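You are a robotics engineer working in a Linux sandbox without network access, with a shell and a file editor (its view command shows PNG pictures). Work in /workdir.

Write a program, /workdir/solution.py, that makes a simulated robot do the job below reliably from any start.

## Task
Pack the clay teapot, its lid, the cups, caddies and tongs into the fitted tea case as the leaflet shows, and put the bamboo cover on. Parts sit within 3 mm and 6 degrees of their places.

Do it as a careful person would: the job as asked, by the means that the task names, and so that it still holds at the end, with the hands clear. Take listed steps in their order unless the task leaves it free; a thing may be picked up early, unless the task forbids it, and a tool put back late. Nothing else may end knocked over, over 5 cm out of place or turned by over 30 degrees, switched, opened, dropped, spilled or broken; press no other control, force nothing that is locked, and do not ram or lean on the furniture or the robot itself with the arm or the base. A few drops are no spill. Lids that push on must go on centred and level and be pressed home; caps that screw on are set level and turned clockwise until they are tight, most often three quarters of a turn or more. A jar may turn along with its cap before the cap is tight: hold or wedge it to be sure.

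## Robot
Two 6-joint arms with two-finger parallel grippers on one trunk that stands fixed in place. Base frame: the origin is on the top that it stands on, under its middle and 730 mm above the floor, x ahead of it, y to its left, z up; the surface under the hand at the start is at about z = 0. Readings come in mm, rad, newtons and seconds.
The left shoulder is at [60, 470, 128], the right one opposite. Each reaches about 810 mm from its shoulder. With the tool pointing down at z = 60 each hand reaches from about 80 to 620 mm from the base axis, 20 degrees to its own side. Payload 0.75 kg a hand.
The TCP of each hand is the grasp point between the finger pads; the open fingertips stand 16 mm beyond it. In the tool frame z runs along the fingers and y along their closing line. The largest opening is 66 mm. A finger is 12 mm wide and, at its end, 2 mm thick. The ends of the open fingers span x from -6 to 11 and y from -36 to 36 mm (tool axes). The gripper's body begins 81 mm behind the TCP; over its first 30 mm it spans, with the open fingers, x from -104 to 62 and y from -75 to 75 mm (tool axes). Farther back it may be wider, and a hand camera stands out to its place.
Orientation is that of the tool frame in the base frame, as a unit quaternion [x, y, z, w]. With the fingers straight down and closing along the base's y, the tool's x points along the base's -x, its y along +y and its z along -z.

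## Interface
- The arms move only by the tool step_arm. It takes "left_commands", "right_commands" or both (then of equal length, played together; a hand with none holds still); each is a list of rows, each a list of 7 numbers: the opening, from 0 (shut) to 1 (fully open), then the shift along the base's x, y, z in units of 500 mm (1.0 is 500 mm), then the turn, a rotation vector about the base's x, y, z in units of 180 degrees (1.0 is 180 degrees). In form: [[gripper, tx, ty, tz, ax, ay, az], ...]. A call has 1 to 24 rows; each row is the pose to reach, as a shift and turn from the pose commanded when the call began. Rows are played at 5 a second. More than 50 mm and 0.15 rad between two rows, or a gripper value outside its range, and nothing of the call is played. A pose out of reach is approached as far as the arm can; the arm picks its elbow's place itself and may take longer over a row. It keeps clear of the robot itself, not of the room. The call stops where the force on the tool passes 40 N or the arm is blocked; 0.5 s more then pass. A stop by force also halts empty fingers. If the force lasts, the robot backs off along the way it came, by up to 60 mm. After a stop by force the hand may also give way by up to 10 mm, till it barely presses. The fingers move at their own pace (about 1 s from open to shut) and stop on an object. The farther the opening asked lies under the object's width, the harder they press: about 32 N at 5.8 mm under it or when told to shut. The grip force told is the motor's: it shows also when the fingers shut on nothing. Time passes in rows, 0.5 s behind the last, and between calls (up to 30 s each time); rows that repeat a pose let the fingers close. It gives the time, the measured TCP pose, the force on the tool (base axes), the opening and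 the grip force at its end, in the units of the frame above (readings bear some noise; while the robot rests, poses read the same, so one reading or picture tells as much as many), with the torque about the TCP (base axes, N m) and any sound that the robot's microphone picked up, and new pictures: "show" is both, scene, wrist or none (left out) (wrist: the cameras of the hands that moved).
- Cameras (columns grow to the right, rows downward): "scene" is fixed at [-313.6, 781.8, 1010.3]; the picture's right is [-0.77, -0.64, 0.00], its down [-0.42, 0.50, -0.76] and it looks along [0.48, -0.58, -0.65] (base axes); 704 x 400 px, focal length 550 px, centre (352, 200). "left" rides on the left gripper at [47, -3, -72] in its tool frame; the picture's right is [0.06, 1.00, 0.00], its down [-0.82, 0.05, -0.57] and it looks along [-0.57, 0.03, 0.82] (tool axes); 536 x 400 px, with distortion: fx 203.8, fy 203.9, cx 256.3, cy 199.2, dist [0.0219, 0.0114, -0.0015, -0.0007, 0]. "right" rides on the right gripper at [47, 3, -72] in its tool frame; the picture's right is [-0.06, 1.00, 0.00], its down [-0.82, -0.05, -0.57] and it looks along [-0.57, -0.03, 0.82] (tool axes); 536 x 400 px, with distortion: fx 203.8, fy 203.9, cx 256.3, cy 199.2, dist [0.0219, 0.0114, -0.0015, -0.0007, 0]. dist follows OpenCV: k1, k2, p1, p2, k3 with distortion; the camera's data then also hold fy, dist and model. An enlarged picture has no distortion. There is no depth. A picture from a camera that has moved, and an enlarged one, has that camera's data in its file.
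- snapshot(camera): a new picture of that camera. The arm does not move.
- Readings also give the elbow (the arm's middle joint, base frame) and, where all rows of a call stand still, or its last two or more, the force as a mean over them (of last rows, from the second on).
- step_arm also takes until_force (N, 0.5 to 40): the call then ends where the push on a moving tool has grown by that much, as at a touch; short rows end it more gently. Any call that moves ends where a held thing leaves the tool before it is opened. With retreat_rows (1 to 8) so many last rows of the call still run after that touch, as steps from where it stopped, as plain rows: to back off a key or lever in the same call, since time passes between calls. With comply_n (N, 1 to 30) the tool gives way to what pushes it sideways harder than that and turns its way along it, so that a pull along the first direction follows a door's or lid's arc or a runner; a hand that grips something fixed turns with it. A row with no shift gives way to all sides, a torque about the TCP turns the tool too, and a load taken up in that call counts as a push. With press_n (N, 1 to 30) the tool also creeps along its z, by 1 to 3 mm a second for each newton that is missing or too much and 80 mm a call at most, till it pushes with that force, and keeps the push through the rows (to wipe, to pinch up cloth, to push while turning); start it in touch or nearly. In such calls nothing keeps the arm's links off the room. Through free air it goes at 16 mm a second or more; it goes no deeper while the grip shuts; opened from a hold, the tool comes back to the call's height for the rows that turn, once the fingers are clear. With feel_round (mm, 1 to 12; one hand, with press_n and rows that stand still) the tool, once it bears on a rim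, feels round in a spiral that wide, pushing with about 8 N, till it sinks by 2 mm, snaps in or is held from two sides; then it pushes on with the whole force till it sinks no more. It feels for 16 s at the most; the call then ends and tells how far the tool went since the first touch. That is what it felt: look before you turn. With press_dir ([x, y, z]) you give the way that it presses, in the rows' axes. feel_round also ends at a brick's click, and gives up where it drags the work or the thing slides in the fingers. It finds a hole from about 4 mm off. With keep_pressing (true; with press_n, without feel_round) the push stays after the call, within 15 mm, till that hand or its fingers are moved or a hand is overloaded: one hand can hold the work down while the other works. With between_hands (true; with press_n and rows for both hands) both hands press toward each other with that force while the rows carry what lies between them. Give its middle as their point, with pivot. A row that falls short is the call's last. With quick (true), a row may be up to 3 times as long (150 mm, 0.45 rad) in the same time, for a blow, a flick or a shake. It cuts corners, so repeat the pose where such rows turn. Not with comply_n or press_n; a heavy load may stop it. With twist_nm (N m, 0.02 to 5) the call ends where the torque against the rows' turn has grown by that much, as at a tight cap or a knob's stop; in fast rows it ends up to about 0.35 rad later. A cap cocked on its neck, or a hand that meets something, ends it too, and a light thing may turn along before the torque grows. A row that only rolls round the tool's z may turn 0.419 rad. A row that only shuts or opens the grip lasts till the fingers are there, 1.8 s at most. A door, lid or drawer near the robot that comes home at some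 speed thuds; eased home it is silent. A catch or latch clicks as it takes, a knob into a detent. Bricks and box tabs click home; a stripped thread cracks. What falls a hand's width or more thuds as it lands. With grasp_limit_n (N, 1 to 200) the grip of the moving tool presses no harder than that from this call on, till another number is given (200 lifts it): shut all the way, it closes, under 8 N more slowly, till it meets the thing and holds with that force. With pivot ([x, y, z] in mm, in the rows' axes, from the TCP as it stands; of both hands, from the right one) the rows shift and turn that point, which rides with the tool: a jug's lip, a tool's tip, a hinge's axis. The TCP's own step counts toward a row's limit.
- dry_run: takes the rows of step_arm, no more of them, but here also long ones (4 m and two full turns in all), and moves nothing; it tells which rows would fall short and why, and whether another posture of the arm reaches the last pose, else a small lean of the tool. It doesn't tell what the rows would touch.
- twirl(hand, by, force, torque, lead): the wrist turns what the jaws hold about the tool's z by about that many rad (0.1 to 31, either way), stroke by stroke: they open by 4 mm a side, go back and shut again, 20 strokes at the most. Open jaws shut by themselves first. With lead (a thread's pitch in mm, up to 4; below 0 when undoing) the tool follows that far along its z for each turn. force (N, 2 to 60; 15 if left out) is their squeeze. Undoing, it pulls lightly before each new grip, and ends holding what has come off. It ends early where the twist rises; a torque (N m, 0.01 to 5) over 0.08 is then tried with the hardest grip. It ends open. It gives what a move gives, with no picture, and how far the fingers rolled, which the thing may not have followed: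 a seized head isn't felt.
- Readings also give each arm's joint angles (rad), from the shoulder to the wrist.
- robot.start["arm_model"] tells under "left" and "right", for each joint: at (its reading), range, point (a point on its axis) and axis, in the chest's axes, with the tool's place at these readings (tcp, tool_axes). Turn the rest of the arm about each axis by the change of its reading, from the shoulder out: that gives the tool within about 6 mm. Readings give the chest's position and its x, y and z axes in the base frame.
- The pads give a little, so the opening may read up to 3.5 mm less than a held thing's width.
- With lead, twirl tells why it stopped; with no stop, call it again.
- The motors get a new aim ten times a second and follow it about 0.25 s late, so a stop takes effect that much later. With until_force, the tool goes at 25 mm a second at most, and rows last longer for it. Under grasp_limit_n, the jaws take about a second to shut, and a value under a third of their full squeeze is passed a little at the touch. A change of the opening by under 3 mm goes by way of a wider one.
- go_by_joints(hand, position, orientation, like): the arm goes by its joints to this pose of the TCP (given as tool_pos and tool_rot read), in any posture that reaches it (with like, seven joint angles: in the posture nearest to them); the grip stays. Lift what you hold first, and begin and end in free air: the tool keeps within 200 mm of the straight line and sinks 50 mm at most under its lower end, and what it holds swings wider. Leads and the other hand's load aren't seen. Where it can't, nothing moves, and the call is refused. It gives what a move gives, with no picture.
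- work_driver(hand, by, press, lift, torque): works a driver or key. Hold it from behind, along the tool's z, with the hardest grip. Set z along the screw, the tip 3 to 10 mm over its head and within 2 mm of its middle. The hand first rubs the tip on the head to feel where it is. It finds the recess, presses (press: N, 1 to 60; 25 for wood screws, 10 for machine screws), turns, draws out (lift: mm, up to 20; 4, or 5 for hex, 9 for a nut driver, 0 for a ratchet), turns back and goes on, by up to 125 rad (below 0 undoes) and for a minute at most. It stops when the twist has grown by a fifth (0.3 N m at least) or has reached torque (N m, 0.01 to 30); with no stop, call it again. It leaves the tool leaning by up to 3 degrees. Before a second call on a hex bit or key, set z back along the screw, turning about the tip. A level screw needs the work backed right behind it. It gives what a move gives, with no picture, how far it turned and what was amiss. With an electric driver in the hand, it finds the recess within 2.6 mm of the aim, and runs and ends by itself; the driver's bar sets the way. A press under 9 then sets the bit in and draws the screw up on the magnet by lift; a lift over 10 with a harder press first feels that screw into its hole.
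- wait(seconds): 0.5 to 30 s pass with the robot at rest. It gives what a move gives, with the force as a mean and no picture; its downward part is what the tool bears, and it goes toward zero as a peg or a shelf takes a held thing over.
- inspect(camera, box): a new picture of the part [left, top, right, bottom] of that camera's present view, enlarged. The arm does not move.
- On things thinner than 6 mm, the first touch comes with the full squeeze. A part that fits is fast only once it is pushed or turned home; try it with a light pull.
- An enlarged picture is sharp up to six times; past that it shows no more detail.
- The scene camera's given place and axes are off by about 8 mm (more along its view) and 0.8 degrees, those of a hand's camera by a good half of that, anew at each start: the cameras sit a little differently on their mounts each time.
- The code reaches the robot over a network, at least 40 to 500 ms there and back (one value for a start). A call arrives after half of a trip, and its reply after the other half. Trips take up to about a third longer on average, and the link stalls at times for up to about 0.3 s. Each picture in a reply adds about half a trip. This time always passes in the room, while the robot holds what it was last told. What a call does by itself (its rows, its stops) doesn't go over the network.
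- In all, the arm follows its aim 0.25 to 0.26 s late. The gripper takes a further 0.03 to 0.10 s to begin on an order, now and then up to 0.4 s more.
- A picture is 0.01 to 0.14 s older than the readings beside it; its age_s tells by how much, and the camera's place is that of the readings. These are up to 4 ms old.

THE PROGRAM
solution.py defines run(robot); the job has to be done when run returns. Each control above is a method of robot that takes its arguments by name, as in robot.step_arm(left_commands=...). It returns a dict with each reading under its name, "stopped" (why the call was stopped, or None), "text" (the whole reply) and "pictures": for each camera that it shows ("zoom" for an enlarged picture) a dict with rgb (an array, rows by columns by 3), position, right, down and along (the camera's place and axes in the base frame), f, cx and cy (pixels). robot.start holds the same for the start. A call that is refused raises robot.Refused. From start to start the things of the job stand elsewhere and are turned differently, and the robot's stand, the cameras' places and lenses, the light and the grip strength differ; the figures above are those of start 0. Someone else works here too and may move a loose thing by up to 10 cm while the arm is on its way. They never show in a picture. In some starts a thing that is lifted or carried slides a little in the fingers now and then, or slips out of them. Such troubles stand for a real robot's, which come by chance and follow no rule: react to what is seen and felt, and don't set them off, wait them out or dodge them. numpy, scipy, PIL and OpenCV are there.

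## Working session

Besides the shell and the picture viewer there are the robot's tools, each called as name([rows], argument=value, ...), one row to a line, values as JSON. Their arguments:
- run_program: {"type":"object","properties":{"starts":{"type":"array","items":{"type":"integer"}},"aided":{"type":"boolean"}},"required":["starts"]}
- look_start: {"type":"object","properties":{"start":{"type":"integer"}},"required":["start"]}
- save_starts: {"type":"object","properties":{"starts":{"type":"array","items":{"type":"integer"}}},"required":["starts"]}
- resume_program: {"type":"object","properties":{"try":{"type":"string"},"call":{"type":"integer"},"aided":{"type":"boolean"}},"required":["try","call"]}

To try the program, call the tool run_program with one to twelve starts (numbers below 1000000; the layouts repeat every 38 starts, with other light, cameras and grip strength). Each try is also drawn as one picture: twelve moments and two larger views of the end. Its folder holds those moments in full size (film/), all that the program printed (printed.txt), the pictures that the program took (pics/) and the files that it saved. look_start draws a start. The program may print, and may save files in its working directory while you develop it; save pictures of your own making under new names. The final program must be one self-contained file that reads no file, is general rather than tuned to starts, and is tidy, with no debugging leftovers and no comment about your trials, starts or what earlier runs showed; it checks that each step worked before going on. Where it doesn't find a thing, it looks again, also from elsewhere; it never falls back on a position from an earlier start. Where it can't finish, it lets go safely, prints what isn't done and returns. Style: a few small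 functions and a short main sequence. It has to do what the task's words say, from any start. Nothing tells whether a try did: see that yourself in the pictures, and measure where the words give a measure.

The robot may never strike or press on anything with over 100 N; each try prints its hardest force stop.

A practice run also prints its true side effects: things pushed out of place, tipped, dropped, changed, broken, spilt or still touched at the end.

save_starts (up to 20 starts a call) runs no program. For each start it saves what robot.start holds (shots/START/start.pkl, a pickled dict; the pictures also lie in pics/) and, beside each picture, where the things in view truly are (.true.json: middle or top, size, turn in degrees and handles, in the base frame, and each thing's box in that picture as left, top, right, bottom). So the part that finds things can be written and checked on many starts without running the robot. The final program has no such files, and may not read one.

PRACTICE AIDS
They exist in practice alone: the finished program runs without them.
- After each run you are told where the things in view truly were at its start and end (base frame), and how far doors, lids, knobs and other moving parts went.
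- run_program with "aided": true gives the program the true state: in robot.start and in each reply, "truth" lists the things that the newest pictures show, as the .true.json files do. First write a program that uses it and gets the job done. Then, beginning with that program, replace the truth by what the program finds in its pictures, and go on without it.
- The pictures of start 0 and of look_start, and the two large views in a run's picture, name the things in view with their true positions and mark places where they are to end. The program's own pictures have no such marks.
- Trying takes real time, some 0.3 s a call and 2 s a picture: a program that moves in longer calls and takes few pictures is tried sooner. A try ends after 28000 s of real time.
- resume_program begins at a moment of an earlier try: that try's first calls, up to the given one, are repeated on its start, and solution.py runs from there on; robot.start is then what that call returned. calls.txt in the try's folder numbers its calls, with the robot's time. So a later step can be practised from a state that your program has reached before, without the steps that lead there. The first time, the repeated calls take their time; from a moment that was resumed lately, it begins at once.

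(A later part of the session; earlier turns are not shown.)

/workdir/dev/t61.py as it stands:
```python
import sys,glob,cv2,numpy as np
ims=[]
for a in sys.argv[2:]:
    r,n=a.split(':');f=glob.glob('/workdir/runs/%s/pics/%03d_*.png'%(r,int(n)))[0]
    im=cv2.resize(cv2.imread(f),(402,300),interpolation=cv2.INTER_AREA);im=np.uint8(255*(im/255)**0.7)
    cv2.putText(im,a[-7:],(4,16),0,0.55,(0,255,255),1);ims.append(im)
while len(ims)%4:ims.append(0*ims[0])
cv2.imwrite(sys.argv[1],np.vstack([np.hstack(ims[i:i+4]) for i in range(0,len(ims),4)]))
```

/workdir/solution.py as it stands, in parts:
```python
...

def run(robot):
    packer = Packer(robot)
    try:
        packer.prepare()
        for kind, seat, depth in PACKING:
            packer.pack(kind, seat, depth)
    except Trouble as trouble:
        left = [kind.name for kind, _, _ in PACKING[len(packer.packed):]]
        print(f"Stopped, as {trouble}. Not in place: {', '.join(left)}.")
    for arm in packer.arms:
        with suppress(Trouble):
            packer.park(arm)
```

```bash
cd /workdir; cp old/solution_final2.py solution.py; for d in runs/053_*; do echo $d; grep "WRONG\|tongs.*miss\|TROUBLE\|FOUND tongs\|shut\|SECOND" $d/notes.txt | sed 's/see tongs \(....\) ([^)]*)/\1/' | awk '{a[NR]=$0} END{for(i=1;i<=NR;i++) if(a[i]!~/miss/ || a[i]~/CHECK/ || a[i+1]~/CHECK/ || a[i+2]~/CHECK/ || a[i-1]~/WRONG/) print substr(a[i],1,150)}'; done
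```

```text
runs/053_start178
87 FOUND tongs 0.82 [418.   9.   8.] tilt 0 TRUE [413.  13.   9.] 0
99   shut 16.00
100 WRONG 3.00
103  0.86 miss (4.3 -0.7 48.7 | -0.2 -0.4 1.0) TRUE(4.5 -0.9 48.0 tilt 0)
109  0.86 miss (0.3 1.3 15.8 | 0.0 -0.3 -0.4) TRUE(0.6 1.4 16.0 tilt 0)
115  0.84 miss (-0.1 0.5 4.2 | 0.1 -3.5 -0.5) TRUE(-0.5 0.5 4.0 tilt 4)
119 CHECK tongs 0.93 (3.3 0.3 4.6 | -0.0 -3.3 -0.6) miss (3.3 0.3 4.6 | -0.0 -3.3 -0.6) TRUE(2.5 0.5 4.0 tilt 4)
119 TROUBLE it does not sit right ['lenient_pack', 'pack', 'bring', 'check']
133 FOUND tongs 0.88 [241.  20.  30.] tilt 3 TRUE [237.  22.  29.] 4
143   shut 12.80
144 WRONG -3.00
147  0.85 miss (-0.4 -0.8 47.4 | -0.4 1.5 0.2) TRUE(-0.5 -0.1 48.0 tilt 2)
153  0.79 miss (-0.4 -1.3 14.9 | -0.2 0.1 -0.1) TRUE(0.4 -1.2 15.0 tilt 1)
159  0.75 miss (-0.1 -0.2 4.3 | -0.0 2.7 -0.3) TRUE(0.5 -0.2 4.0 tilt 4)
163 CHECK tongs 0.89 (-3.2 -0.1 4.0 | -0.0 3.3 -0.5) miss (-3.2 -0.1 4.0 | -0.0 3.3 -0.5) TRUE(-2.5 -0.2 4.0 tilt 4)
163 TROUBLE it does not sit right ['lenient_pack', 'pack', 'bring', 'check']
175 FOUND tongs 0.88 [240.  25.  29.] tilt 3 TRUE [236.  27.  29.] 4
185   shut 12.80
186 WRONG 0
189  0.86 miss (-0.6 0.4 51.9 | -0.1 -0.5 -0.0) TRUE(-0.4 0.7 52.0 tilt 1)
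195  0.81 miss (0.0 0.4 16.2 | 0.1 -0.1 0.0) TRUE(-0.4 0.7 16.0 tilt 1)
201  0.75 miss (0.3 0.7 0.6 | 0.1 0.1 0.2) TRUE(1.6 0.6 0.0 tilt 0)
205 CHECK tongs 0.84 (0.9 0.4 0.4 | 0.0 0.1 0.1) miss (0.9 0.4 0.4 | 0.0 0.1 0.1) TRUE(1.6 0.6 0.0 tilt 0)
208 CHECK tongs 0.73 (0.3 -0.1 -0.5 | 0.1 -0.1 0.0) miss (1.2 0.3 -0.1 | 0.1 0.1 0.2) TRUE(1.6 0.6 0.0 tilt 0)
runs/053_start181
87 FOUND tongs 0.75 [450.  86.   8.] tilt 0 TRUE [455.  83.   9.] 0
98   shut 13.10
99 WRONG 3.00
102  0.79 miss (-1.1 -0.0 52.8 | -0.1 -0.1 -0.1) TRUE(-1.7 -0.2 54.0 tilt 0)
108  0.89 miss (0.3 0.5 16.9 | 0.0 -0.1 0.1) TRUE(0.3 -0.0 16.0 tilt 1)
114  0.80 miss (2.3 1.0 2.7 | 0.4 -1.1 -0.1) TRUE(2.2 1.1 4.0 tilt 4)
118 CHECK tongs 0.90 (5.2 1.0 0.6 | -0.2 -0.2 -0.2) miss (5.2 1.0 0.6 | -0.2 -0.2 -0.2) TRUE(5.3 0.1 4.0 tilt 4)
118 TROUBLE it does not sit right ['lenient_pack', 'pack', 'bring', 'check']
130 FOUND tongs 0.87 [280.   5.  25.] tilt 0 TRUE [285.   0.  29.] 4
141   shut 13.10
142 WRONG -3.00
145  0.84 miss (-2.0 -2.1 51.9 | 0.0 0.0 0.1) TRUE(-2.6 -1.8 52.0 tilt 1)
151  0.85 miss (0.0 0.4 17.1 | 0.1 -0.1 0.0) TRUE(0.2 0.4 17.0 tilt 0)
157  0.79 miss (0.5 0.4 2.8 | -0.2 3.0 -0.2) TRUE(1.1 1.5 4.0 tilt 4)
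161 CHECK tongs 0.86 (-0.7 0.6 0.6 | -0.1 0.8 -0.5) miss (-0.7 0.6 0.6 | -0.1 0.8 -0.5) TRUE(-1.9 1.5 4.0 tilt 4)
164 CHECK tongs 0.73 (-1.8 -0.0 3.0 | 0.1 2.7 0.1) miss (-2.4 0.6 3.6 | -0.1 3.5 -0.4) TRUE(-1.9 1.5 4.0 tilt 4)
164 TROUBLE it does not sit right ['lenient_pack', 'pack', 'bring', 'check']
179   shut 16.00
180 WRONG 0
183  0.88 miss (0.8 -0.4 50.1 | -0.1 -0.2 0.1) TRUE(1.2 0.8 50.0 tilt 1)
189  0.90 miss (0.6 0.6 16.4 | -0.1 -0.0 0.2) TRUE(1.2 0.8 17.0 tilt 1)
195  0.87 miss (0.0 0.4 -0.4 | 0.0 -0.1 -0.0) TRUE(0.3 -0.3 0.0 tilt 1)
199 CHECK tongs 0.94 (-0.2 -0.4 -1.6 | -0.0 1.2 0.2) miss (-0.2 -0.4 -1.6 | -0.0 1.2 0.2) TRUE(0.3 -0.3 0.0 tilt 0)
202 CHECK tongs 0.71 (0.6 -0.1 1.6 | 0.0 -1.1 0.1) miss (0.4 -0.5 -0.0 | 0.0 0.2 0.3) TRUE(0.3 -0.3 0.0 tilt 0)
runs/053_start200
87 FOUND tongs 0.71 [464.  95.   9.] tilt 0 TRUE [462.  97.   9.] 0
97   shut 16.40
98 WRONG -3.00
101  0.77 miss (2.1 -1.3 49.1 | -0.1 -0.6 0.4) TRUE(0.1 -2.0 47.0 tilt 1)
107  0.86 miss (1.5 -0.5 16.9 | -0.2 -0.0 -0.1) TRUE(1.1 -1.0 17.0 tilt 0)
113  0.81 miss (-1.5 -0.4 4.0 | 0.0 3.8 0.0) TRUE(-0.9 0.0 4.0 tilt 3)
117 CHECK tongs 0.90 (-4.4 -0.5 4.0 | 0.0 4.4 0.1) miss (-4.4 -0.5 4.0 | 0.0 4.4 0.1) TRUE(-3.9 0.0 4.0 tilt 4)
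117 TROUBLE it does not sit right ['lenient_pack', 'pack', 'bring', 'check']
130 FOUND tongs 0.88 [280.  27.  30.] tilt 4 TRUE [278.  29.  29.] 4
140   shut 12.80
141 WRONG 2.20
144  0.86 miss (-1.9 -1.5 51.7 | -0.1 0.6 -0.1) TRUE(-1.1 -1.0 50.0 tilt 0)
150  0.86 miss (0.2 0.7 16.3 | 0.0 -0.1 0.2) TRUE(0.9 0.0 15.0 tilt 0)
156  0.87 miss (2.4 0.9 4.2 | 0.1 -3.5 0.1) TRUE(0.9 1.0 4.0 tilt 4)
160 CHECK tongs 0.88 (4.2 1.5 0.8 | -0.2 -0.2 0.2) miss (4.2 1.5 0.8 | -0.2 -0.2 0.2) TRUE(4.1 1.0 4.0 tilt 4)
163 CHECK tongs 0.73 (0.2 -0.2 3.0 | 0.1 -3.1 0.1) miss (4.4 1.3 3.9 | -0.1 -3.3 0.3) TRUE(4.1 1.0 4.0 tilt 4)
163 TROUBLE it does not sit right ['lenient_pack', 'pack', 'bring', 'check']
178   shut 16.40
179 WRONG 0
182  0.84 miss (2.1 0.9 49.2 | -0.2 -0.4 -0.7) TRUE(3.1 2.0 49.0 tilt 1)
188  0.81 miss (0.1 0.9 16.4 | 0.0 0.2 -0.2) TRUE(0.1 2.0 17.0 tilt 0)
194  0.77 miss (0.7 -0.6 -1.2 | -0.1 0.1 0.1) TRUE(0.1 -1.0 0.0 tilt 0)
198 CHECK tongs 0.90 (0.4 -0.8 -1.1 | -0.0 0.6 0.1) miss (0.4 -0.8 -1.1 | -0.0 0.6 0.1) TRUE(0.1 -1.0 0.0 tilt 0)
201 CHECK tongs 0.69 (0.3 -0.0 0.9 | 0.0 -0.5 0.0) miss (0.7 -0.9 -0.2 | 0.0 0.0 0.2) TRUE(0.1 -1.0 0.0 tilt 0)
runs/053_start203
87 FOUND tongs 0.69 [133. -10.   9.] tilt 0 TRUE [140.  -9.   9.] 0
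98   shut 13.20
99 WRONG 3.00
102  0.79 miss (-4.7 -1.1 48.8 | -0.0 -0.2 0.5) TRUE(-4.9 -1.0 50.0 tilt 0)
108  0.85 miss (-0.1 0.3 17.0 | -0.3 0.0 0.1) TRUE(0.1 1.0 17.0 tilt 1)
114  0.82 miss (1.0 0.1 2.0 | 0.3 -1.3 -0.1) TRUE(0.1 0.0 4.0 tilt 4)
118 CHECK tongs 0.90 (4.5 0.6 -0.5 | 0.2 -0.4 -0.1) miss (4.5 0.6 -0.5 | 0.2 -0.4 -0.1) TRUE(3.1 0.0 4.0 tilt 4)
121 CHECK tongs 0.75 (-0.2 -0.2 4.2 | 0.1 -2.8 0.1) miss (4.3 0.4 3.6 | 0.2 -3.3 -0.1) TRUE(3.1 0.0 4.0 tilt 4)
121 TROUBLE it does not sit right ['lenient_pack', 'pack', 'bring', 'check']
134   shut 12.90
135 WRONG -3.00
138  0.82 miss (-1.6 -2.4 54.0 | -0.1 2.4 0.3) TRUE(-0.9 -2.0 54.0 tilt 2)
144  0.82 miss (0.5 0.4 16.9 | 0.3 0.8 0.4) TRUE(1.1 1.0 16.0 tilt 0)
150  0.73 miss (-0.4 0.6 4.6 | 0.3 2.5 -0.0) TRUE(0.1 1.0 4.0 tilt 4)
154 CHECK tongs 0.88 (-1.3 1.0 -0.1 | -0.0 0.7 0.1) miss (-1.3 1.0 -0.1 | -0.0 0.7 0.1) TRUE(-2.9 1.0 4.0 tilt 4)
157 CHECK tongs 0.73 (-1.9 -0.1 3.7 | 0.0 2.8 0.0) miss (-3.1 1.0 3.7 | 0.0 3.5 0.1) TRUE(-2.9 1.0 4.0 tilt 4)
157 TROUBLE it does not sit right ['lenient_pack', 'pack', 'bring', 'check']
170   shut 15.80
171 WRONG 0
174  0.86 miss (5.2 -1.7 51.6 | 0.1 2.1 -0.4) TRUE(6.1 -2.0 52.0 tilt 2)
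180  0.94 miss (0.2 -0.1 15.2 | 0.1 -0.0 -0.2) TRUE(0.1 0.0 16.0 tilt 0)
186  0.94 miss (-0.3 -0.7 1.1 | 0.1 1.2 -0.0) TRUE(0.1 -1.0 2.0 tilt 1)
190 CHECK tongs 0.94 (-0.0 -0.9 -0.5 | 0.0 0.4 0.1) miss (-0.0 -0.9 -0.5 | 0.0 0.4 0.1) TRUE(0.1 -1.0 0.0 tilt 0)
194 CHECK tongs 0.72 (0.0 -0.0 0.3 | 0.1 -0.3 0.0) miss (0.0 -0.9 -0.1 | 0.1 0.1 0.1) TRUE(0.1 -1.0 0.0 tilt 0)
runs/053_start205
87 FOUND tongs 0.74 [350. 195.   9.] tilt 0 TRUE [352. 195.   9.] 0
97   shut 16.40
98 WRONG 3.00
102  0.78 miss (2.6 0.3 49.1 | 0.4 -0.2 -0.7) TRUE(4.1 0.0 49.0 tilt 1)
108  0.78 miss (1.0 -0.2 15.5 | -0.1 -0.4 0.2) TRUE(1.1 -1.0 16.0 tilt 0)
114  0.79 miss (-0.3 -1.0 3.5 | -0.2 -3.4 0.1) TRUE(-0.9 -2.0 4.0 tilt 4)
118 CHECK tongs 0.91 (0.8 -0.4 1.1 | -0.0 -1.8 0.1) miss (0.8 -0.4 1.1 | -0.0 -1.8 0.1) TRUE(3.1 -1.0 4.0 tilt 4)
121 CHECK tongs 0.72 (2.2 -0.2 2.5 | -0.1 -1.7 0.0) miss (3.0 -0.6 3.6 | -0.1 -3.6 0.1) TRUE(3.1 -1.0 4.0 tilt 4)
121 TROUBLE it does not sit right ['lenient_pack', 'pack', 'bring', 'check']
136   shut 13.00
137 WRONG -3.00
140  0.83 miss (0.6 -0.2 50.9 | 0.1 0.4 -0.0) TRUE(0.1 -1.0 50.0 tilt 0)
146  0.82 miss (-1.3 -0.3 16.6 | -0.3 0.2 0.1) TRUE(0.1 -1.0 16.0 tilt 0)
152  0.80 miss (-0.1 -0.9 5.5 | -0.5 2.4 0.0) TRUE(1.1 -2.0 4.0 tilt 4)
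156 CHECK tongs 0.83 (-0.9 -0.7 1.2 | -0.2 0.9 -0.2) miss (-0.9 -0.7 1.2 | -0.2 0.9 -0.2) TRUE(-1.9 -1.0 4.0 tilt 4)
159 CHECK tongs 0.68 (-1.8 0.2 3.0 | -0.0 2.8 -0.0) miss (-2.7 -0.5 4.2 | -0.2 3.7 -0.2) TRUE(-1.9 -1.0 4.0 tilt 4)
159 TROUBLE it does not sit right ['lenient_pack', 'pack', 'bring', 'check']
172   shut 16.40
173 WRONG 0
176  0.84 miss (-1.2 0.8 50.0 | 0.0 0.3 0.3) TRUE(0.1 1.0 50.0 tilt 0)
182  0.90 miss (-1.3 -1.2 16.4 | -0.2 -0.1 0.2) TRUE(0.1 -1.0 17.0 tilt 0)
188  0.89 miss (-0.0 -0.7 1.5 | -0.2 0.0 0.0) TRUE(1.1 -1.0 2.0 tilt 0)
192 CHECK tongs 0.92 (0.8 -1.0 0.8 | -0.0 0.1 0.1) miss (0.8 -1.0 0.8 | -0.0 0.1 0.1) TRUE(1.1 -1.0 0.0 tilt 0)
196 CHECK tongs 0.66 (-0.0 0.2 -0.7 | -0.0 -0.0 -0.1) miss (0.8 -0.8 0.1 | -0.1 0.0 0.0) TRUE(1.1 -1.0 0.0 tilt 0)
runs/053_start208
87 FOUND tongs 0.73 [ 476. -164.    8.] tilt 0 TRUE [ 476. -158.    9.] 0
99   shut 13.10
100 WRONG 3.00
104  0.80 miss (-1.8 3.2 39.2 | -0.3 4.7 -0.9) TRUE(-0.3 2.5 38.0 tilt 5)
110  0.81 miss (1.1 0.2 15.8 | -0.0 -0.1 0.0) TRUE(0.5 -0.6 15.0 tilt 1)
116  0.84 miss (0.1 -1.3 3.9 | -0.3 -2.7 1.0) TRUE(-1.5 -0.4 4.0 tilt 3)
120 CHECK tongs 0.86 (0.5 -0.4 1.0 | 0.0 0.2 0.7) miss (0.5 -0.4 1.0 | 0.0 0.2 0.7) TRUE(1.5 -0.4 0.0 tilt 0)
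123 CHECK tongs 0.69 (0.4 -0.2 -1.0 | 0.1 -0.2 0.0) miss (0.9 -0.6 0.0 | 0.1 -0.0 0.7) TRUE(1.5 -0.4 0.0 tilt 0)
```

```bash
cd /workdir; cat src/a_model.py src/b_vision.py src/c_arm.py src/d_job.py > solution.py; cp solution.py old/solution_final3.py; python -c "import solution"; python -m pyflakes solution.py 2>/dev/null; diff old/solution_final2.py solution.py; md5sum solution.py
```

```text
95c95
<     """Convex solids, the loops round hollows and prints in their faces, and points along all edges."""
---
>     """Convex solids, the loops round hollows and prints in their faces, and points along all edges out of the shade."""
97c97
<     def __init__(self, solids, loops=(), step=3):
---
>     def __init__(self, solids, loops=(), step=3, shade=None):
112c112
<             count = round(norm(b - a) / step + 0.25)
---
>             count = round(norm((b - a) / step) + 0.25)
114c114,115
<         self.points, self.along, *self.faces = np.array(samples).transpose(1, 0, 2)
---
>         lit = [edge for edge in samples if shade is None or shade.gap(edge[0][None]) > 0.1]
>         self.points, self.along, *self.faces = np.array(lit).transpose(1, 0, 2)
165c166,167
<     and the share of its outline that the pictures must bear out for a find to be sure."""
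---
>     and the share of its outline that the pictures must bear out for a find to be sure.
>     Of a slim one, the outline tells little about a roll or a shift along its length."""
171a174
>     slim: bool = False
174,176c177,180
< TONG = np.r_[box([-41], [2.95, 5.95], [0, 18]), box([65], [7, 10], [0, 18])]
< TONGS = Kind("tongs", Shape([TONG, TONG * [1, -1, 1], np.r_[
<     box([-65], [-5, 5], [0, 18]), box([-41], [-5.95, 5.95], [0, 18])]]), BAMBOO)
---
> HINGE = np.r_[box([-64.8], [-5, 5], [0, 18]), box([-41], [-5.95, 5.95], [0, 18])]
> LEG = np.r_[box([-41], [2.95, 5.95], [0, 18]), box([64.5], [7, 10], [0, 18])]
> BETWEEN_LEGS = Shape([np.r_[box([-41], [-2.95, 2.95], [0, 17]), box([64], [-7, 7], [0, 17])]])
> TONGS = Kind("tongs", Shape([LEG, LEG * [1, -1, 1], HINGE], step=(3, 1.5, 3), shade=BETWEEN_LEGS), BAMBOO, slim=True)
291c295
<     (TONGS, pose(-25.3, -37, 16), 8),
---
>     (TONGS, pose(-25, -37, 16), 8),
309a314
> ROCKING = 1, 1, 5, 4 * DEG, 4 * DEG, DEG / 2
402c407
<     stiffness = axes.T / np.square(slack) @ axes
---
>     stiffness = axes.T / np.square(slack) @ axes + np.diag([0, 0, 0, kind.slim / (0.3 * DEG) ** 2, 0, 0])
426a432
>     starts += [(thing.pose @ pose(x), slack) for x in (-6, 6) if thing.kind.slim]
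501c507,508
<     worth = {view: view.shows(thing.points, known).mean() ** 3
---
>     hiding = [other for other in known if not (other.kind is CASE and holds(other, thing.pose))]
>     worth = {view: view.shows(thing.points, hiding).mean() ** 3
1024a1032,1040
>     def rides(self, arm, tongs):
>         """Whether an end of the tongs rides on the foam, which shows only from across their slot."""
>         place = inv(self.case.pose) @ tongs.pose
>         x, y, _ = apply(inv(tongs.pose), arm.shoulder)
>         for view in self.circle(arm, tongs.middle, 130, [(35, 0, np.arctan(x / y) / DEG)]):
>             self.see_case(view)
>             self.see(view, tongs, ROCKING, self.case.pose @ place)
>         return slant(tongs, self.case.pose) > 4
> 
1035c1051
<         if thing.lost or not sits(thing, target, play, height):
---
>         if thing.lost or not sits(thing, target, play, height) or (thing.kind is TONGS and self.rides(arm, thing)):
1038c1054
<         offset = thing.middle - apply(target, thing.kind.shape.middle)
---
>         offset = thing.middle - apply(self.case.pose @ seat, thing.kind.shape.middle)
1136a1153,1157
> def slant(thing, base):
>     """How much higher one end of a thing is than the other."""
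>     return np.ptp(thing.kind.shape.points[:, :2] @ (inv(base) @ thing.pose)[2, :2])
> 
> 
1139,1140c1160
<     slant = np.ptp(thing.kind.shape.points[:, :2] @ (inv(target) @ thing.pose)[2, :2])
<     return slant < depth / 2 and sits(thing, target, play, depth / 2)
---
>     return slant(thing, target) < depth / 2 and sits(thing, target, play, depth / 2)
604a75582fb3af6f955451849e0ea3b1  solution.py
```

run_program(starts=[212,213,214,215,216,217,218,219,220,221], aided=false)

```text
start 212: the program ran to its end; ended at 582 s after 432 calls; force stops 0; side effects: none; picture: runs/054_start212/film.png
truly, at the start (base frame, mm): fitted tea case middle [265.0, 50.0, 12.0], turned -90.0 degrees; bamboo tongs middle [128.0, 16.0, 9.0], turned -86.0 degrees; clay teapot middle [155.0, 317.0, 30.0], turned -31.0 degrees; clay lid middle [136.0, 180.0, 13.0], turned 25.0 degrees; celadon cup middle [258.0, -181.0, 19.0], turned 1.0 degrees; celadon cup middle [39.0, -195.0, 19.0], turned 15.0 degrees; celadon cup middle [256.0, -370.0, 19.0], turned -102.0 degrees; celadon cup middle [320.0, -267.0, 19.0], turned -170.0 degrees; square caddy middle [378.0, 10.0, 31.0], turned -127.0 degrees; six-sided caddy middle [376.0, -184.0, 31.0], turned -143.0 degrees; bamboo cover middle [425.0, 394.0, 56.0], turned -96.0 degrees; leaflet middle [570.0, -125.0, 133.0], turned -93.0 degrees
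truly, at the end (base frame, mm): fitted tea case middle [265.0, 50.0, 12.0], turned -90.0 degrees; bamboo cover middle [265.0, 49.0, 66.0], turned -90.0 degrees
In place: tongs, seen 0.2 mm aside.
In place: teapot, seen 1.1 mm aside.
In place: lid, seen 1.2 mm aside.
In place: cup, seen 0.9 mm aside.
In place: cup, seen 1.1 mm aside.
In place: cup, seen 1.2 mm aside.
In place: cup, seen 1.4 mm aside.
In place: square caddy, seen 0.6 mm aside.
In place: six-sided caddy, seen 0.3 mm aside.
In place: cover, seen 1.2 mm aside.

start 213: the program ran to its end; ended at 568 s after 420 calls; force stops 0; side effects: none; picture: runs/054_start213/film.png
truly, at the start (base frame, mm): fitted tea case middle [318.0, -91.0, 12.0], turned -93.0 degrees; bamboo tongs middle [440.0, 76.0, 9.0], turned -112.0 degrees; clay teapot middle [246.0, 195.0, 30.0], turned 36.0 degrees; clay lid middle [174.0, -133.0, 13.0], turned 88.0 degrees; celadon cup middle [166.0, -42.0, 19.0], turned 159.0 degrees; celadon cup middle [368.0, -315.0, 19.0], turned -91.0 degrees; celadon cup middle [462.0, -246.0, 19.0], turned -134.0 degrees; celadon cup middle [250.0, -346.0, 19.0], turned 150.0 degrees; square caddy middle [431.0, -100.0, 31.0], turned -118.0 degrees; six-sided caddy middle [464.0, -462.0, 31.0], turned 111.0 degrees; bamboo cover middle [582.0, 171.0, 56.0], turned 86.0 degrees; leaflet middle [635.0, -201.0, 133.0], turned -93.0 degrees
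truly, at the end (base frame, mm): fitted tea case middle [318.0, -91.0, 12.0], turned -93.0 degrees; bamboo cover middle [317.0, -92.0, 66.0], turned 87.0 degrees
In place: tongs, seen 1.3 mm aside.
In place: teapot, seen 0.5 mm aside.
In place: lid, seen 2.0 mm aside.
In place: cup, seen 1.1 mm aside.
In place: cup, seen 1.7 mm aside.
In place: cup, seen 1.2 mm aside.
In place: cup, seen 1.4 mm aside.
In place: square caddy, seen 0.6 mm aside.
In place: six-sided caddy, seen 0.7 mm aside.
In place: cover, seen 1.2 mm aside.

start 214: the program ran to its end; ended at 555 s after 442 calls; force stops 0; side effects: none; picture: runs/054_start214/film.png
truly, at the start (base frame, mm): fitted tea case middle [297.0, 38.0, 12.0], turned -93.0 degrees; bamboo tongs middle [483.0, -152.0, 9.0], turned -72.0 degrees; clay teapot middle [139.0, 158.0, 30.0], turned 35.0 degrees; clay lid middle [276.0, 307.0, 13.0], turned -160.0 degrees; celadon cup middle [124.0, 16.0, 19.0], turned -145.0 degrees; celadon cup middle [121.0, -89.0, 19.0], turned 41.0 degrees; celadon cup middle [292.0, -216.0, 19.0], turned -76.0 degrees; celadon cup middle [449.0, -310.0, 19.0], turned 63.0 degrees; square caddy middle [416.0, -169.0, 31.0], turned 80.0 degrees; six-sided caddy middle [472.0, -11.0, 31.0], turned -38.0 degrees; bamboo cover middle [474.0, 279.0, 56.0], turned -87.0 degrees; leaflet middle [638.0, -125.0, 133.0], turned -88.0 degrees
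truly, at the end (base frame, mm): fitted tea case middle [297.0, 38.0, 12.0], turned -93.0 degrees; bamboo cover middle [297.0, 37.0, 66.0], turned -93.0 degrees
In place: tongs, seen 0.4 mm aside.
In place: teapot, seen 0.9 mm aside.
In place: lid, seen 0.5 mm aside.
In place: cup, seen 0.6 mm aside.
In place: cup, seen 0.5 mm aside.
In place: cup, seen 1.4 mm aside.
In place: cup, seen 1.4 mm aside.
In place: square caddy, seen 0.5 mm aside.
In place: six-sided caddy, seen 0.4 mm aside.
In place: cover, seen 1.5 mm aside.

start 215: the program ran to its end; ended at 612 s after 437 calls; force stops 0; side effects: none; picture: runs/054_start215/film.png
truly, at the start (base frame, mm): fitted tea case middle [285.0, -29.0, 12.0], turned -84.0 degrees; bamboo tongs middle [413.0, 16.0, 9.0], turned -113.0 degrees; clay teapot middle [214.0, 208.0, 30.0], turned 55.0 degrees; clay lid middle [310.0, 150.0, 13.0], turned -90.0 degrees; celadon cup middle [119.0, -263.0, 19.0], turned -82.0 degrees; celadon cup middle [167.0, -344.0, 19.0], turned 9.0 degrees; celadon cup middle [296.0, -290.0, 19.0], turned -178.0 degrees; celadon cup middle [74.0, -91.0, 19.0], turned -120.0 degrees; square caddy middle [97.0, -5.0, 31.0], turned -128.0 degrees; six-sided caddy middle [319.0, -403.0, 31.0], turned 167.0 degrees; bamboo cover middle [431.0, 259.0, 56.0], turned 179.0 degrees; leaflet middle [586.0, -169.0, 133.0], turned -91.0 degrees
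truly, at the end (base frame, mm): fitted tea case middle [285.0, -29.0, 12.0], turned -84.0 degrees; bamboo cover middle [286.0, -30.0, 66.0], turned 96.0 degrees
In place: tongs, seen 1.0 mm aside.
In place: teapot, seen 0.8 mm aside.
In place: lid, seen 2.8 mm aside.
In place: cup, seen 1.0 mm aside.
In place: cup, seen 0.4 mm aside.
In place: cup, seen 0.5 mm aside.
In place: cup, seen 1.3 mm aside.
In place: square caddy, seen 1.0 mm aside.
In place: six-sided caddy, seen 0.7 mm aside.
In place: cover, seen 0.3 mm aside.

start 216: the program ran to its end; ended at 1319 s after 770 calls; force stops 0; side effects: none; picture: runs/054_start216/film.png
truly, at the start (base frame, mm): fitted tea case middle [275.0, 2.0, 12.0], turned -86.0 degrees; bamboo tongs middle [413.0, 13.0, 9.0], turned -113.0 degrees; clay teapot middle [83.0, 298.0, 30.0], turned 67.0 degrees; clay lid middle [120.0, 18.0, 13.0], turned -121.0 degrees; celadon cup middle [120.0, -224.0, 19.0], turned 101.0 degrees; celadon cup middle [79.0, -321.0, 19.0], turned -35.0 degrees; celadon cup middle [202.0, 213.0, 19.0], turned 92.0 degrees; celadon cup middle [259.0, -199.0, 19.0], turned 19.0 degrees; square caddy middle [339.0, -274.0, 31.0], turned -70.0 degrees; six-sided caddy middle [318.0, -412.0, 31.0], turned -70.0 degrees; bamboo cover middle [490.0, 318.0, 56.0], turned -157.0 degrees; leaflet middle [584.0, -67.0, 133.0], turned -91.0 degrees
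truly, at the end (base frame, mm): fitted tea case middle [275.0, 2.0, 12.0], turned -86.0 degrees; bamboo cover middle [275.0, 1.0, 66.0], turned 93.0 degrees
In place: tongs, seen 1.0 mm aside.
In place: teapot, seen 0.5 mm aside.
In place: lid, seen 2.6 mm aside.
Setback with the cup: no cup in the expected place.
Setback with the cup: no cup in the expected place.
Setback with the cup: no cup in the expected place.
In place: cup, seen 1.1 mm aside.
In place: cup, seen 1.5 mm aside.
In place: cup, seen 1.0 mm aside.
In place: cup, seen 0.5 mm aside.
In place: square caddy, seen 1.4 mm aside.
In place: six-sided caddy, seen 0.6 mm aside.
Setback with the cover: the fingers do not hold it.
In place: cover, seen 0.8 mm aside.

start 217: the program ran to its end; ended at 549 s after 422 calls; force stops 0; side effects: none; picture: runs/054_start217/film.png
truly, at the start (base frame, mm): fitted tea case middle [261.0, -38.0, 12.0], turned -71.0 degrees; bamboo tongs middle [466.0, -17.0, 9.0], turned 85.0 degrees; clay teapot middle [150.0, 250.0, 30.0], turned -13.0 degrees; clay lid middle [309.0, 177.0, 13.0], turned 83.0 degrees; celadon cup middle [180.0, -280.0, 19.0], turned -90.0 degrees; celadon cup middle [316.0, -445.0, 19.0], turned -137.0 degrees; celadon cup middle [384.0, -285.0, 19.0], turned -73.0 degrees; celadon cup middle [219.0, -376.0, 19.0], turned 139.0 degrees; square caddy middle [408.0, 4.0, 31.0], turned -122.0 degrees; six-sided caddy middle [413.0, -159.0, 31.0], turned -109.0 degrees; bamboo cover middle [524.0, 296.0, 56.0], turned -30.0 degrees; leaflet middle [622.0, -202.0, 133.0], turned -86.0 degrees
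truly, at the end (base frame, mm): fitted tea case middle [261.0, -38.0, 12.0], turned -71.0 degrees; bamboo cover middle [261.0, -37.0, 66.0], turned -71.0 degrees
In place: tongs, seen 1.2 mm aside.
In place: teapot, seen 0.8 mm aside.
In place: lid, seen 2.2 mm aside.
In place: cup, seen 0.9 mm aside.
In place: cup, seen 0.7 mm aside.
In place: cup, seen 0.7 mm aside.
In place: cup, seen 1.0 mm aside.
In place: square caddy, seen 0.7 mm aside.
In place: six-sided caddy, seen 0.0 mm aside.
In place: cover, seen 0.2 mm aside.

start 218: the program ran to its end; ended at 574 s after 452 calls; force stops 0; side effects: none; picture: runs/054_start218/film.png
truly, at the start (base frame, mm): fitted tea case middle [143.0, -11.0, 12.0], turned 94.0 degrees; bamboo tongs middle [438.0, -196.0, 9.0], turned -94.0 degrees; clay teapot middle [151.0, 263.0, 30.0], turned 139.0 degrees; clay lid middle [344.0, -76.0, 13.0], turned -103.0 degrees; celadon cup middle [182.0, -373.0, 19.0], turned 106.0 degrees; celadon cup middle [414.0, -317.0, 19.0], turned -173.0 degrees; celadon cup middle [11.0, -188.0, 19.0], turned -3.0 degrees; celadon cup middle [359.0, -208.0, 19.0], turned 29.0 degrees; square caddy middle [365.0, 20.0, 31.0], turned -171.0 degrees; six-sided caddy middle [261.0, -28.0, 31.0], turned 56.0 degrees; bamboo cover middle [389.0, 301.0, 56.0], turned -27.0 degrees; leaflet middle [583.0, -54.0, 133.0], turned -92.0 degrees
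truly, at the end (base frame, mm): fitted tea case middle [143.0, -11.0, 12.0], turned 95.0 degrees; bamboo cover middle [143.0, -12.0, 66.0], turned -86.0 degrees
In place: tongs, seen 1.4 mm aside.
In place: teapot, seen 1.1 mm aside.
In place: lid, seen 3.0 mm aside.
In place: cup, seen 0.5 mm aside.
In place: cup, seen 0.6 mm aside.
In place: cup, seen 0.6 mm aside.
In place: cup, seen 0.8 mm aside.
In place: square caddy, seen 1.6 mm aside.
In place: six-sided caddy, seen 0.9 mm aside.
In place: cover, seen 1.0 mm aside.

start 219: the program ran to its end; ended at 552 s after 428 calls; force stops 0; side effects: none; picture: runs/054_start219/film.png
truly, at the start (base frame, mm): fitted tea case middle [320.0, -23.0, 12.0], turned -95.0 degrees; bamboo tongs middle [455.0, 83.0, 9.0], turned -120.0 degrees; clay teapot middle [246.0, 344.0, 30.0], turned 161.0 degrees; clay lid middle [346.0, 197.0, 13.0], turned -59.0 degrees; celadon cup middle [185.0, -246.0, 19.0], turned -65.0 degrees; celadon cup middle [488.0, -97.0, 19.0], turned -93.0 degrees; celadon cup middle [149.0, 63.0, 19.0], turned -103.0 degrees; celadon cup middle [381.0, -317.0, 19.0], turned -145.0 degrees; square caddy middle [487.0, -186.0, 31.0], turned 169.0 degrees; six-sided caddy middle [280.0, -328.0, 31.0], turned -48.0 degrees; bamboo cover middle [563.0, 336.0, 56.0], turned -79.0 degrees; leaflet middle [641.0, -172.0, 133.0], turned -91.0 degrees
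truly, at the end (base frame, mm): fitted tea case middle [320.0, -24.0, 12.0], turned -95.0 degrees; bamboo cover middle [320.0, -25.0, 66.0], turned -96.0 degrees
In place: tongs, seen 1.2 mm aside.
In place: teapot, seen 0.6 mm aside.
In place: lid, seen 1.5 mm aside.
In place: cup, seen 0.3 mm aside.
In place: cup, seen 1.6 mm aside.
In place: cup, seen 1.1 mm aside.
In place: cup, seen 1.4 mm aside.
In place: square caddy, seen 0.2 mm aside.
In place: six-sided caddy, seen 1.4 mm aside.
In place: cover, seen 0.4 mm aside.

start 220: the program ran to its end; ended at 689 s after 433 calls; force stops 0; side effects: none; picture: runs/054_start220/film.png
truly, at the start (base frame, mm): fitted tea case middle [250.0, -5.0, 12.0], turned 4.0 degrees; bamboo tongs middle [477.0, -28.0, 9.0], turned -97.0 degrees; clay teapot middle [40.0, 181.0, 30.0], turned -51.0 degrees; clay lid middle [262.0, 418.0, 13.0], turned -69.0 degrees; celadon cup middle [425.0, -231.0, 19.0], turned 38.0 degrees; celadon cup middle [170.0, -232.0, 19.0], turned 107.0 degrees; celadon cup middle [269.0, 222.0, 19.0], turned -136.0 degrees; celadon cup middle [317.0, -336.0, 19.0], turned -149.0 degrees; square caddy middle [342.0, -221.0, 31.0], turned -160.0 degrees; six-sided caddy middle [172.0, -328.0, 31.0], turned -27.0 degrees; bamboo cover middle [561.0, 324.0, 56.0], turned 122.0 degrees; leaflet middle [628.0, -67.0, 133.0], turned -96.0 degrees
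truly, at the end (base frame, mm): fitted tea case middle [250.0, -5.0, 12.0], turned 4.0 degrees; bamboo cover middle [251.0, -5.0, 66.0], turned -176.0 degrees
In place: tongs, seen 1.8 mm aside.
In place: teapot, seen 0.4 mm aside.
In place: lid, seen 1.7 mm aside.
In place: cup, seen 1.3 mm aside.
In place: cup, seen 1.0 mm aside.
In place: cup, seen 0.6 mm aside.
In place: cup, seen 0.5 mm aside.
In place: square caddy, seen 0.8 mm aside.
In place: six-sided caddy, seen 0.1 mm aside.
In place: cover, seen 0.3 mm aside.

start 221: the program ran to its end; ended at 711 s after 439 calls; force stops 0; side effects: none; picture: runs/054_start221/film.png
truly, at the start (base frame, mm): fitted tea case middle [289.0, 116.0, 12.0], turned -96.0 degrees; bamboo tongs middle [424.0, 62.0, 9.0], turned 110.0 degrees; clay teapot middle [218.0, 375.0, 30.0], turned -94.0 degrees; clay lid middle [154.0, 96.0, 13.0], turned 144.0 degrees; celadon cup middle [125.0, 7.0, 19.0], turned -14.0 degrees; celadon cup middle [272.0, -163.0, 19.0], turned 119.0 degrees; celadon cup middle [183.0, -109.0, 19.0], turned -170.0 degrees; celadon cup middle [165.0, -265.0, 19.0], turned 128.0 degrees; square caddy middle [354.0, -307.0, 31.0], turned 28.0 degrees; six-sided caddy middle [462.0, -166.0, 31.0], turned 165.0 degrees; bamboo cover middle [497.0, 408.0, 56.0], turned -99.0 degrees; leaflet middle [646.0, -12.0, 133.0], turned -90.0 degrees
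truly, at the end (base frame, mm): fitted tea case middle [289.0, 116.0, 12.0], turned -96.0 degrees; bamboo cover middle [289.0, 115.0, 66.0], turned -96.0 degrees
In place: tongs, seen 0.9 mm aside.
In place: teapot, seen 1.0 mm aside.
In place: lid, seen 2.0 mm aside.
In place: cup, seen 0.8 mm aside.
In place: cup, seen 1.1 mm aside.
In place: cup, seen 0.8 mm aside.
Setback with the cup: no cup in the expected place.
In place: cup, seen 2.1 mm aside.
In place: square caddy, seen 1.0 mm aside.
In place: six-sided caddy, seen 0.9 mm aside.
In place: cover, seen 0.8 mm aside.
```

```bash
cd /workdir; A=""; for s in $(seq 212 221); do d=runs/054_start$s; L=$(grep snapshot $d/calls.txt | tail -12 | awk '{printf "%s ", $1}'); echo $s: $L; n=$(ls $d/pics | grep png | tail -11 | head -1 | cut -d_ -f1); A="$A 054_start$s:$n"; done; python dev/t61.py dev/a.png $A
```

```text
212: 389 393 399 402 404 406 412 414 416 418 426 430
213: 377 381 387 390 392 394 400 402 404 406 414 418
214: 399 403 409 412 414 416 422 424 426 428 436 440
215: 393 397 403 406 408 410 417 419 421 423 431 435
216: 728 731 736 739 741 743 750 752 754 756 764 768
217: 379 383 389 392 394 396 402 404 406 408 416 420
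218: 410 414 418 421 423 425 432 434 436 438 446 450
219: 384 388 394 397 399 401 408 410 412 414 422 426
220: 388 392 399 402 404 406 413 415 417 419 427 431
221: 396 400 406 409 411 413 419 421 423 425 433 437
```

View /workdir/dev/a.png

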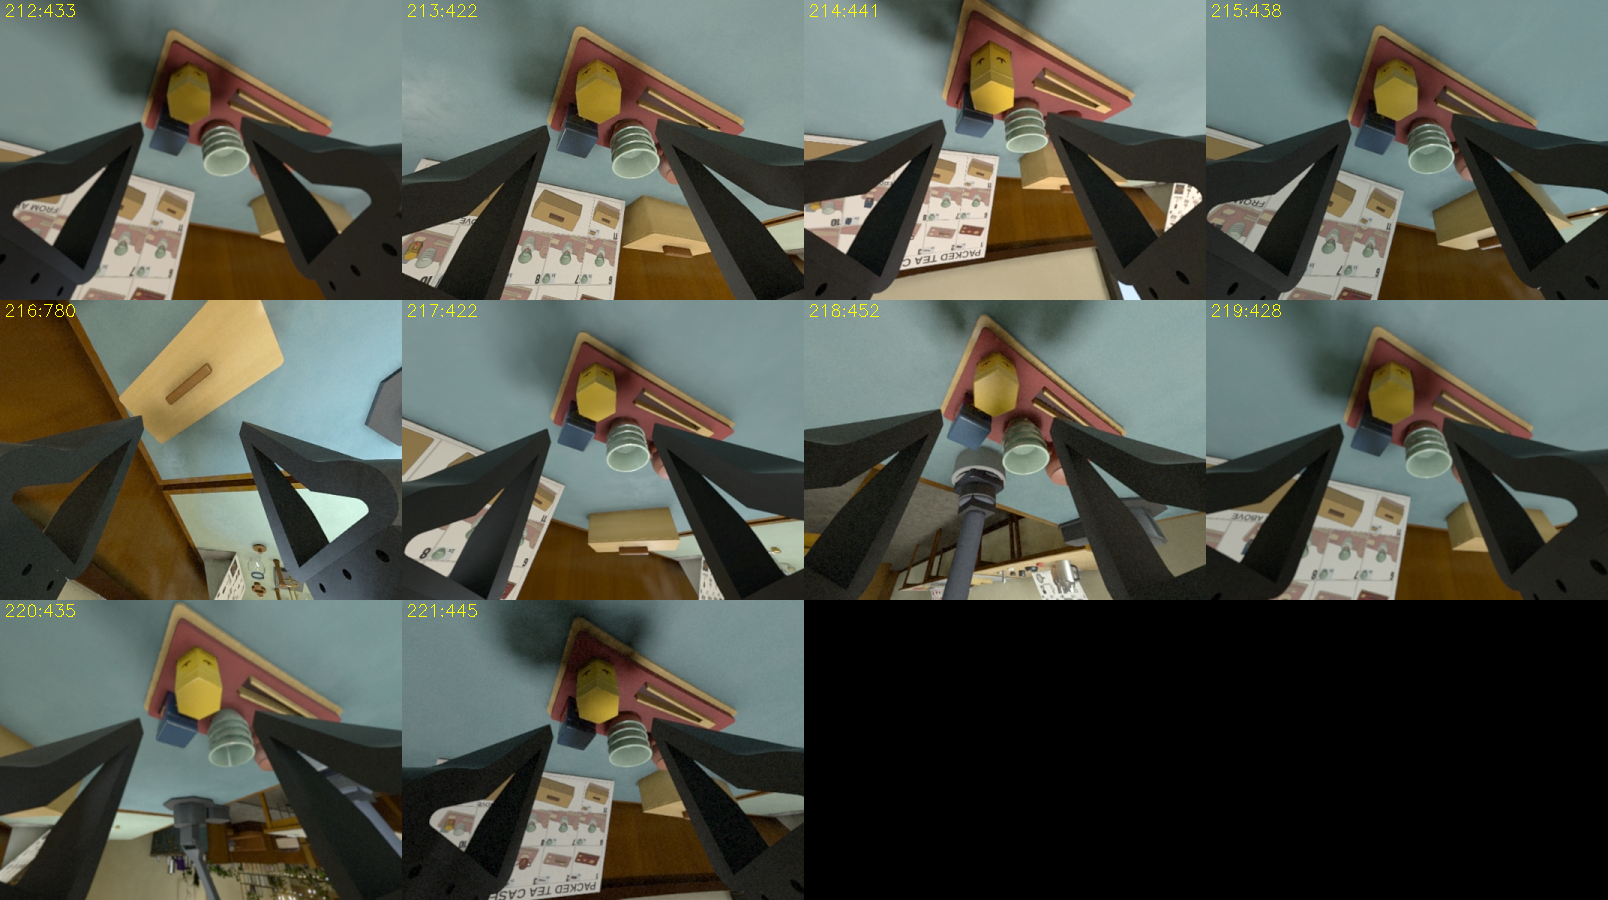

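View /workdir/runs/054_start216/film.png

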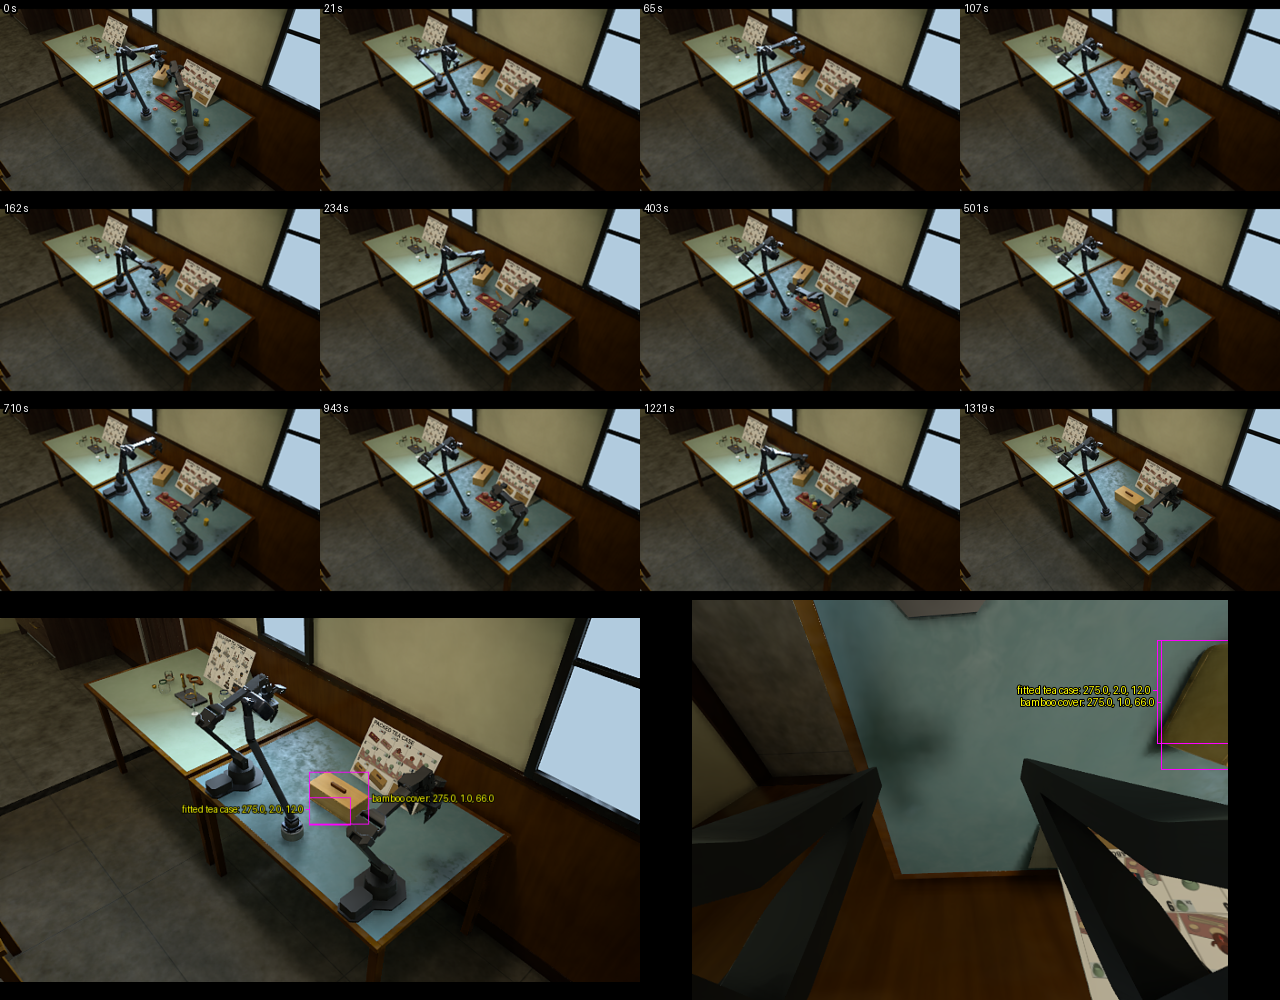

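```bash
cd /workdir; sed 's/^def run(robot):$/def run(robot):\n    if robot.start.get("time", 999) > 100:\n        return/' old/solution_final3.py > old/guarded.py; cp old/guarded.py solution.py
```

```text
(no output)
```

resume_program(try="054_start221", call=406)

```text
start 221: the program ran to its end; ended at 660 s after 0 calls; force stops 0; side effects: none; picture: runs/055_start221/film.png
truly, at the start (base frame, mm): fitted tea case middle [289.0, 116.0, 12.0], turned -96.0 degrees; bamboo tongs middle [424.0, 62.0, 9.0], turned 110.0 degrees; clay teapot middle [218.0, 375.0, 30.0], turned -94.0 degrees; clay lid middle [154.0, 96.0, 13.0], turned 144.0 degrees; celadon cup middle [125.0, 7.0, 19.0], turned -14.0 degrees; celadon cup middle [272.0, -163.0, 19.0], turned 119.0 degrees; celadon cup middle [183.0, -109.0, 19.0], turned -170.0 degrees; celadon cup middle [165.0, -265.0, 19.0], turned 128.0 degrees; square caddy middle [354.0, -307.0, 31.0], turned 28.0 degrees; six-sided caddy middle [462.0, -166.0, 31.0], turned 165.0 degrees; bamboo cover middle [497.0, 408.0, 56.0], turned -99.0 degrees; leaflet middle [646.0, -12.0, 133.0], turned -90.0 degrees
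truly, at the end (base frame, mm): fitted tea case middle [289.0, 116.0, 12.0], turned -96.0 degrees; bamboo tongs middle [254.0, 145.0, 25.0], turned -96.0 degrees; clay teapot middle [313.0, 174.0, 40.0], turned -96.0 degrees; clay lid middle [313.0, 173.0, 76.0], turned 140.0 degrees; celadon cup middle [303.0, 90.0, 29.0], turned -7.0 degrees; celadon cup middle [304.0, 90.0, 53.0], turned 108.0 degrees; celadon cup middle [303.0, 89.0, 41.0], turned -63.0 degrees; celadon cup middle [304.0, 90.0, 65.0], turned 132.0 degrees; square caddy middle [307.0, 19.0, 41.0], turned -7.0 degrees; six-sided caddy middle [252.0, 27.0, 41.0], turned 144.0 degrees; bamboo cover middle [497.0, 408.0, 56.0], turned -99.0 degrees; leaflet middle [646.0, -12.0, 133.0], turned -90.0 degrees
```

resume_program(try="054_start218", call=414)

```text
start 218: the program ran to its end; ended at 530 s after 0 calls; force stops 0; side effects: none; picture: runs/056_start218/film.png
truly, at the start (base frame, mm): fitted tea case middle [143.0, -11.0, 12.0], turned 94.0 degrees; bamboo tongs middle [438.0, -196.0, 9.0], turned -94.0 degrees; clay teapot middle [151.0, 263.0, 30.0], turned 139.0 degrees; clay lid middle [344.0, -76.0, 13.0], turned -103.0 degrees; celadon cup middle [182.0, -373.0, 19.0], turned 106.0 degrees; celadon cup middle [414.0, -317.0, 19.0], turned -173.0 degrees; celadon cup middle [11.0, -188.0, 19.0], turned -3.0 degrees; celadon cup middle [359.0, -208.0, 19.0], turned 29.0 degrees; square caddy middle [365.0, 20.0, 31.0], turned -171.0 degrees; six-sided caddy middle [261.0, -28.0, 31.0], turned 56.0 degrees; bamboo cover middle [389.0, 301.0, 56.0], turned -27.0 degrees; leaflet middle [583.0, -54.0, 133.0], turned -92.0 degrees
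truly, at the end (base frame, mm): fitted tea case middle [143.0, -11.0, 12.0], turned 95.0 degrees; bamboo tongs middle [181.0, -32.0, 25.0], turned 95.0 degrees; clay teapot middle [131.0, -73.0, 40.0], turned 94.0 degrees; clay lid middle [131.0, -71.0, 76.0], turned -109.0 degrees; celadon cup middle [126.0, 12.0, 53.0], turned 152.0 degrees; celadon cup middle [125.0, 12.0, 65.0], turned -168.0 degrees; celadon cup middle [125.0, 12.0, 29.0], turned -9.0 degrees; celadon cup middle [125.0, 13.0, 41.0], turned 25.0 degrees; square caddy middle [110.0, 82.0, 41.0], turned -176.0 degrees; six-sided caddy middle [163.0, 85.0, 41.0], turned -26.0 degrees; bamboo cover middle [389.0, 301.0, 56.0], turned -27.0 degrees; leaflet middle [583.0, -54.0, 133.0], turned -92.0 degrees
```

resume_program(try="054_start216", call=736)

```text
start 216: the program ran to its end; ended at 1274 s after 0 calls; force stops 0; side effects: none; picture: runs/057_start216/film.png
truly, at the start (base frame, mm): fitted tea case middle [275.0, 2.0, 12.0], turned -86.0 degrees; bamboo tongs middle [413.0, 13.0, 9.0], turned -113.0 degrees; clay teapot middle [83.0, 298.0, 30.0], turned 67.0 degrees; clay lid middle [120.0, 18.0, 13.0], turned -121.0 degrees; celadon cup middle [120.0, -224.0, 19.0], turned 101.0 degrees; celadon cup middle [79.0, -321.0, 19.0], turned -35.0 degrees; celadon cup middle [202.0, 213.0, 19.0], turned 92.0 degrees; celadon cup middle [259.0, -199.0, 19.0], turned 19.0 degrees; square caddy middle [339.0, -274.0, 31.0], turned -70.0 degrees; six-sided caddy middle [318.0, -412.0, 31.0], turned -70.0 degrees; bamboo cover middle [490.0, 318.0, 56.0], turned -157.0 degrees; leaflet middle [584.0, -67.0, 133.0], turned -91.0 degrees
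truly, at the end (base frame, mm): fitted tea case middle [275.0, 2.0, 12.0], turned -86.0 degrees; bamboo tongs middle [237.0, 23.0, 25.0], turned -86.0 degrees; clay teapot middle [288.0, 64.0, 40.0], turned -86.0 degrees; clay lid middle [288.0, 63.0, 76.0], turned -118.0 degrees; celadon cup middle [294.0, -23.0, 65.0], turned 91.0 degrees; celadon cup middle [294.0, -21.0, 29.0], turned 86.0 degrees; celadon cup middle [294.0, -22.0, 53.0], turned 97.0 degrees; celadon cup middle [295.0, -22.0, 41.0], turned 17.0 degrees; square caddy middle [308.0, -90.0, 41.0], turned -86.0 degrees; six-sided caddy middle [254.0, -94.0, 41.0], turned -86.0 degrees; bamboo cover middle [483.0, 328.0, 56.0], turned -158.0 degrees; leaflet middle [584.0, -67.0, 133.0], turned -91.0 degrees
```

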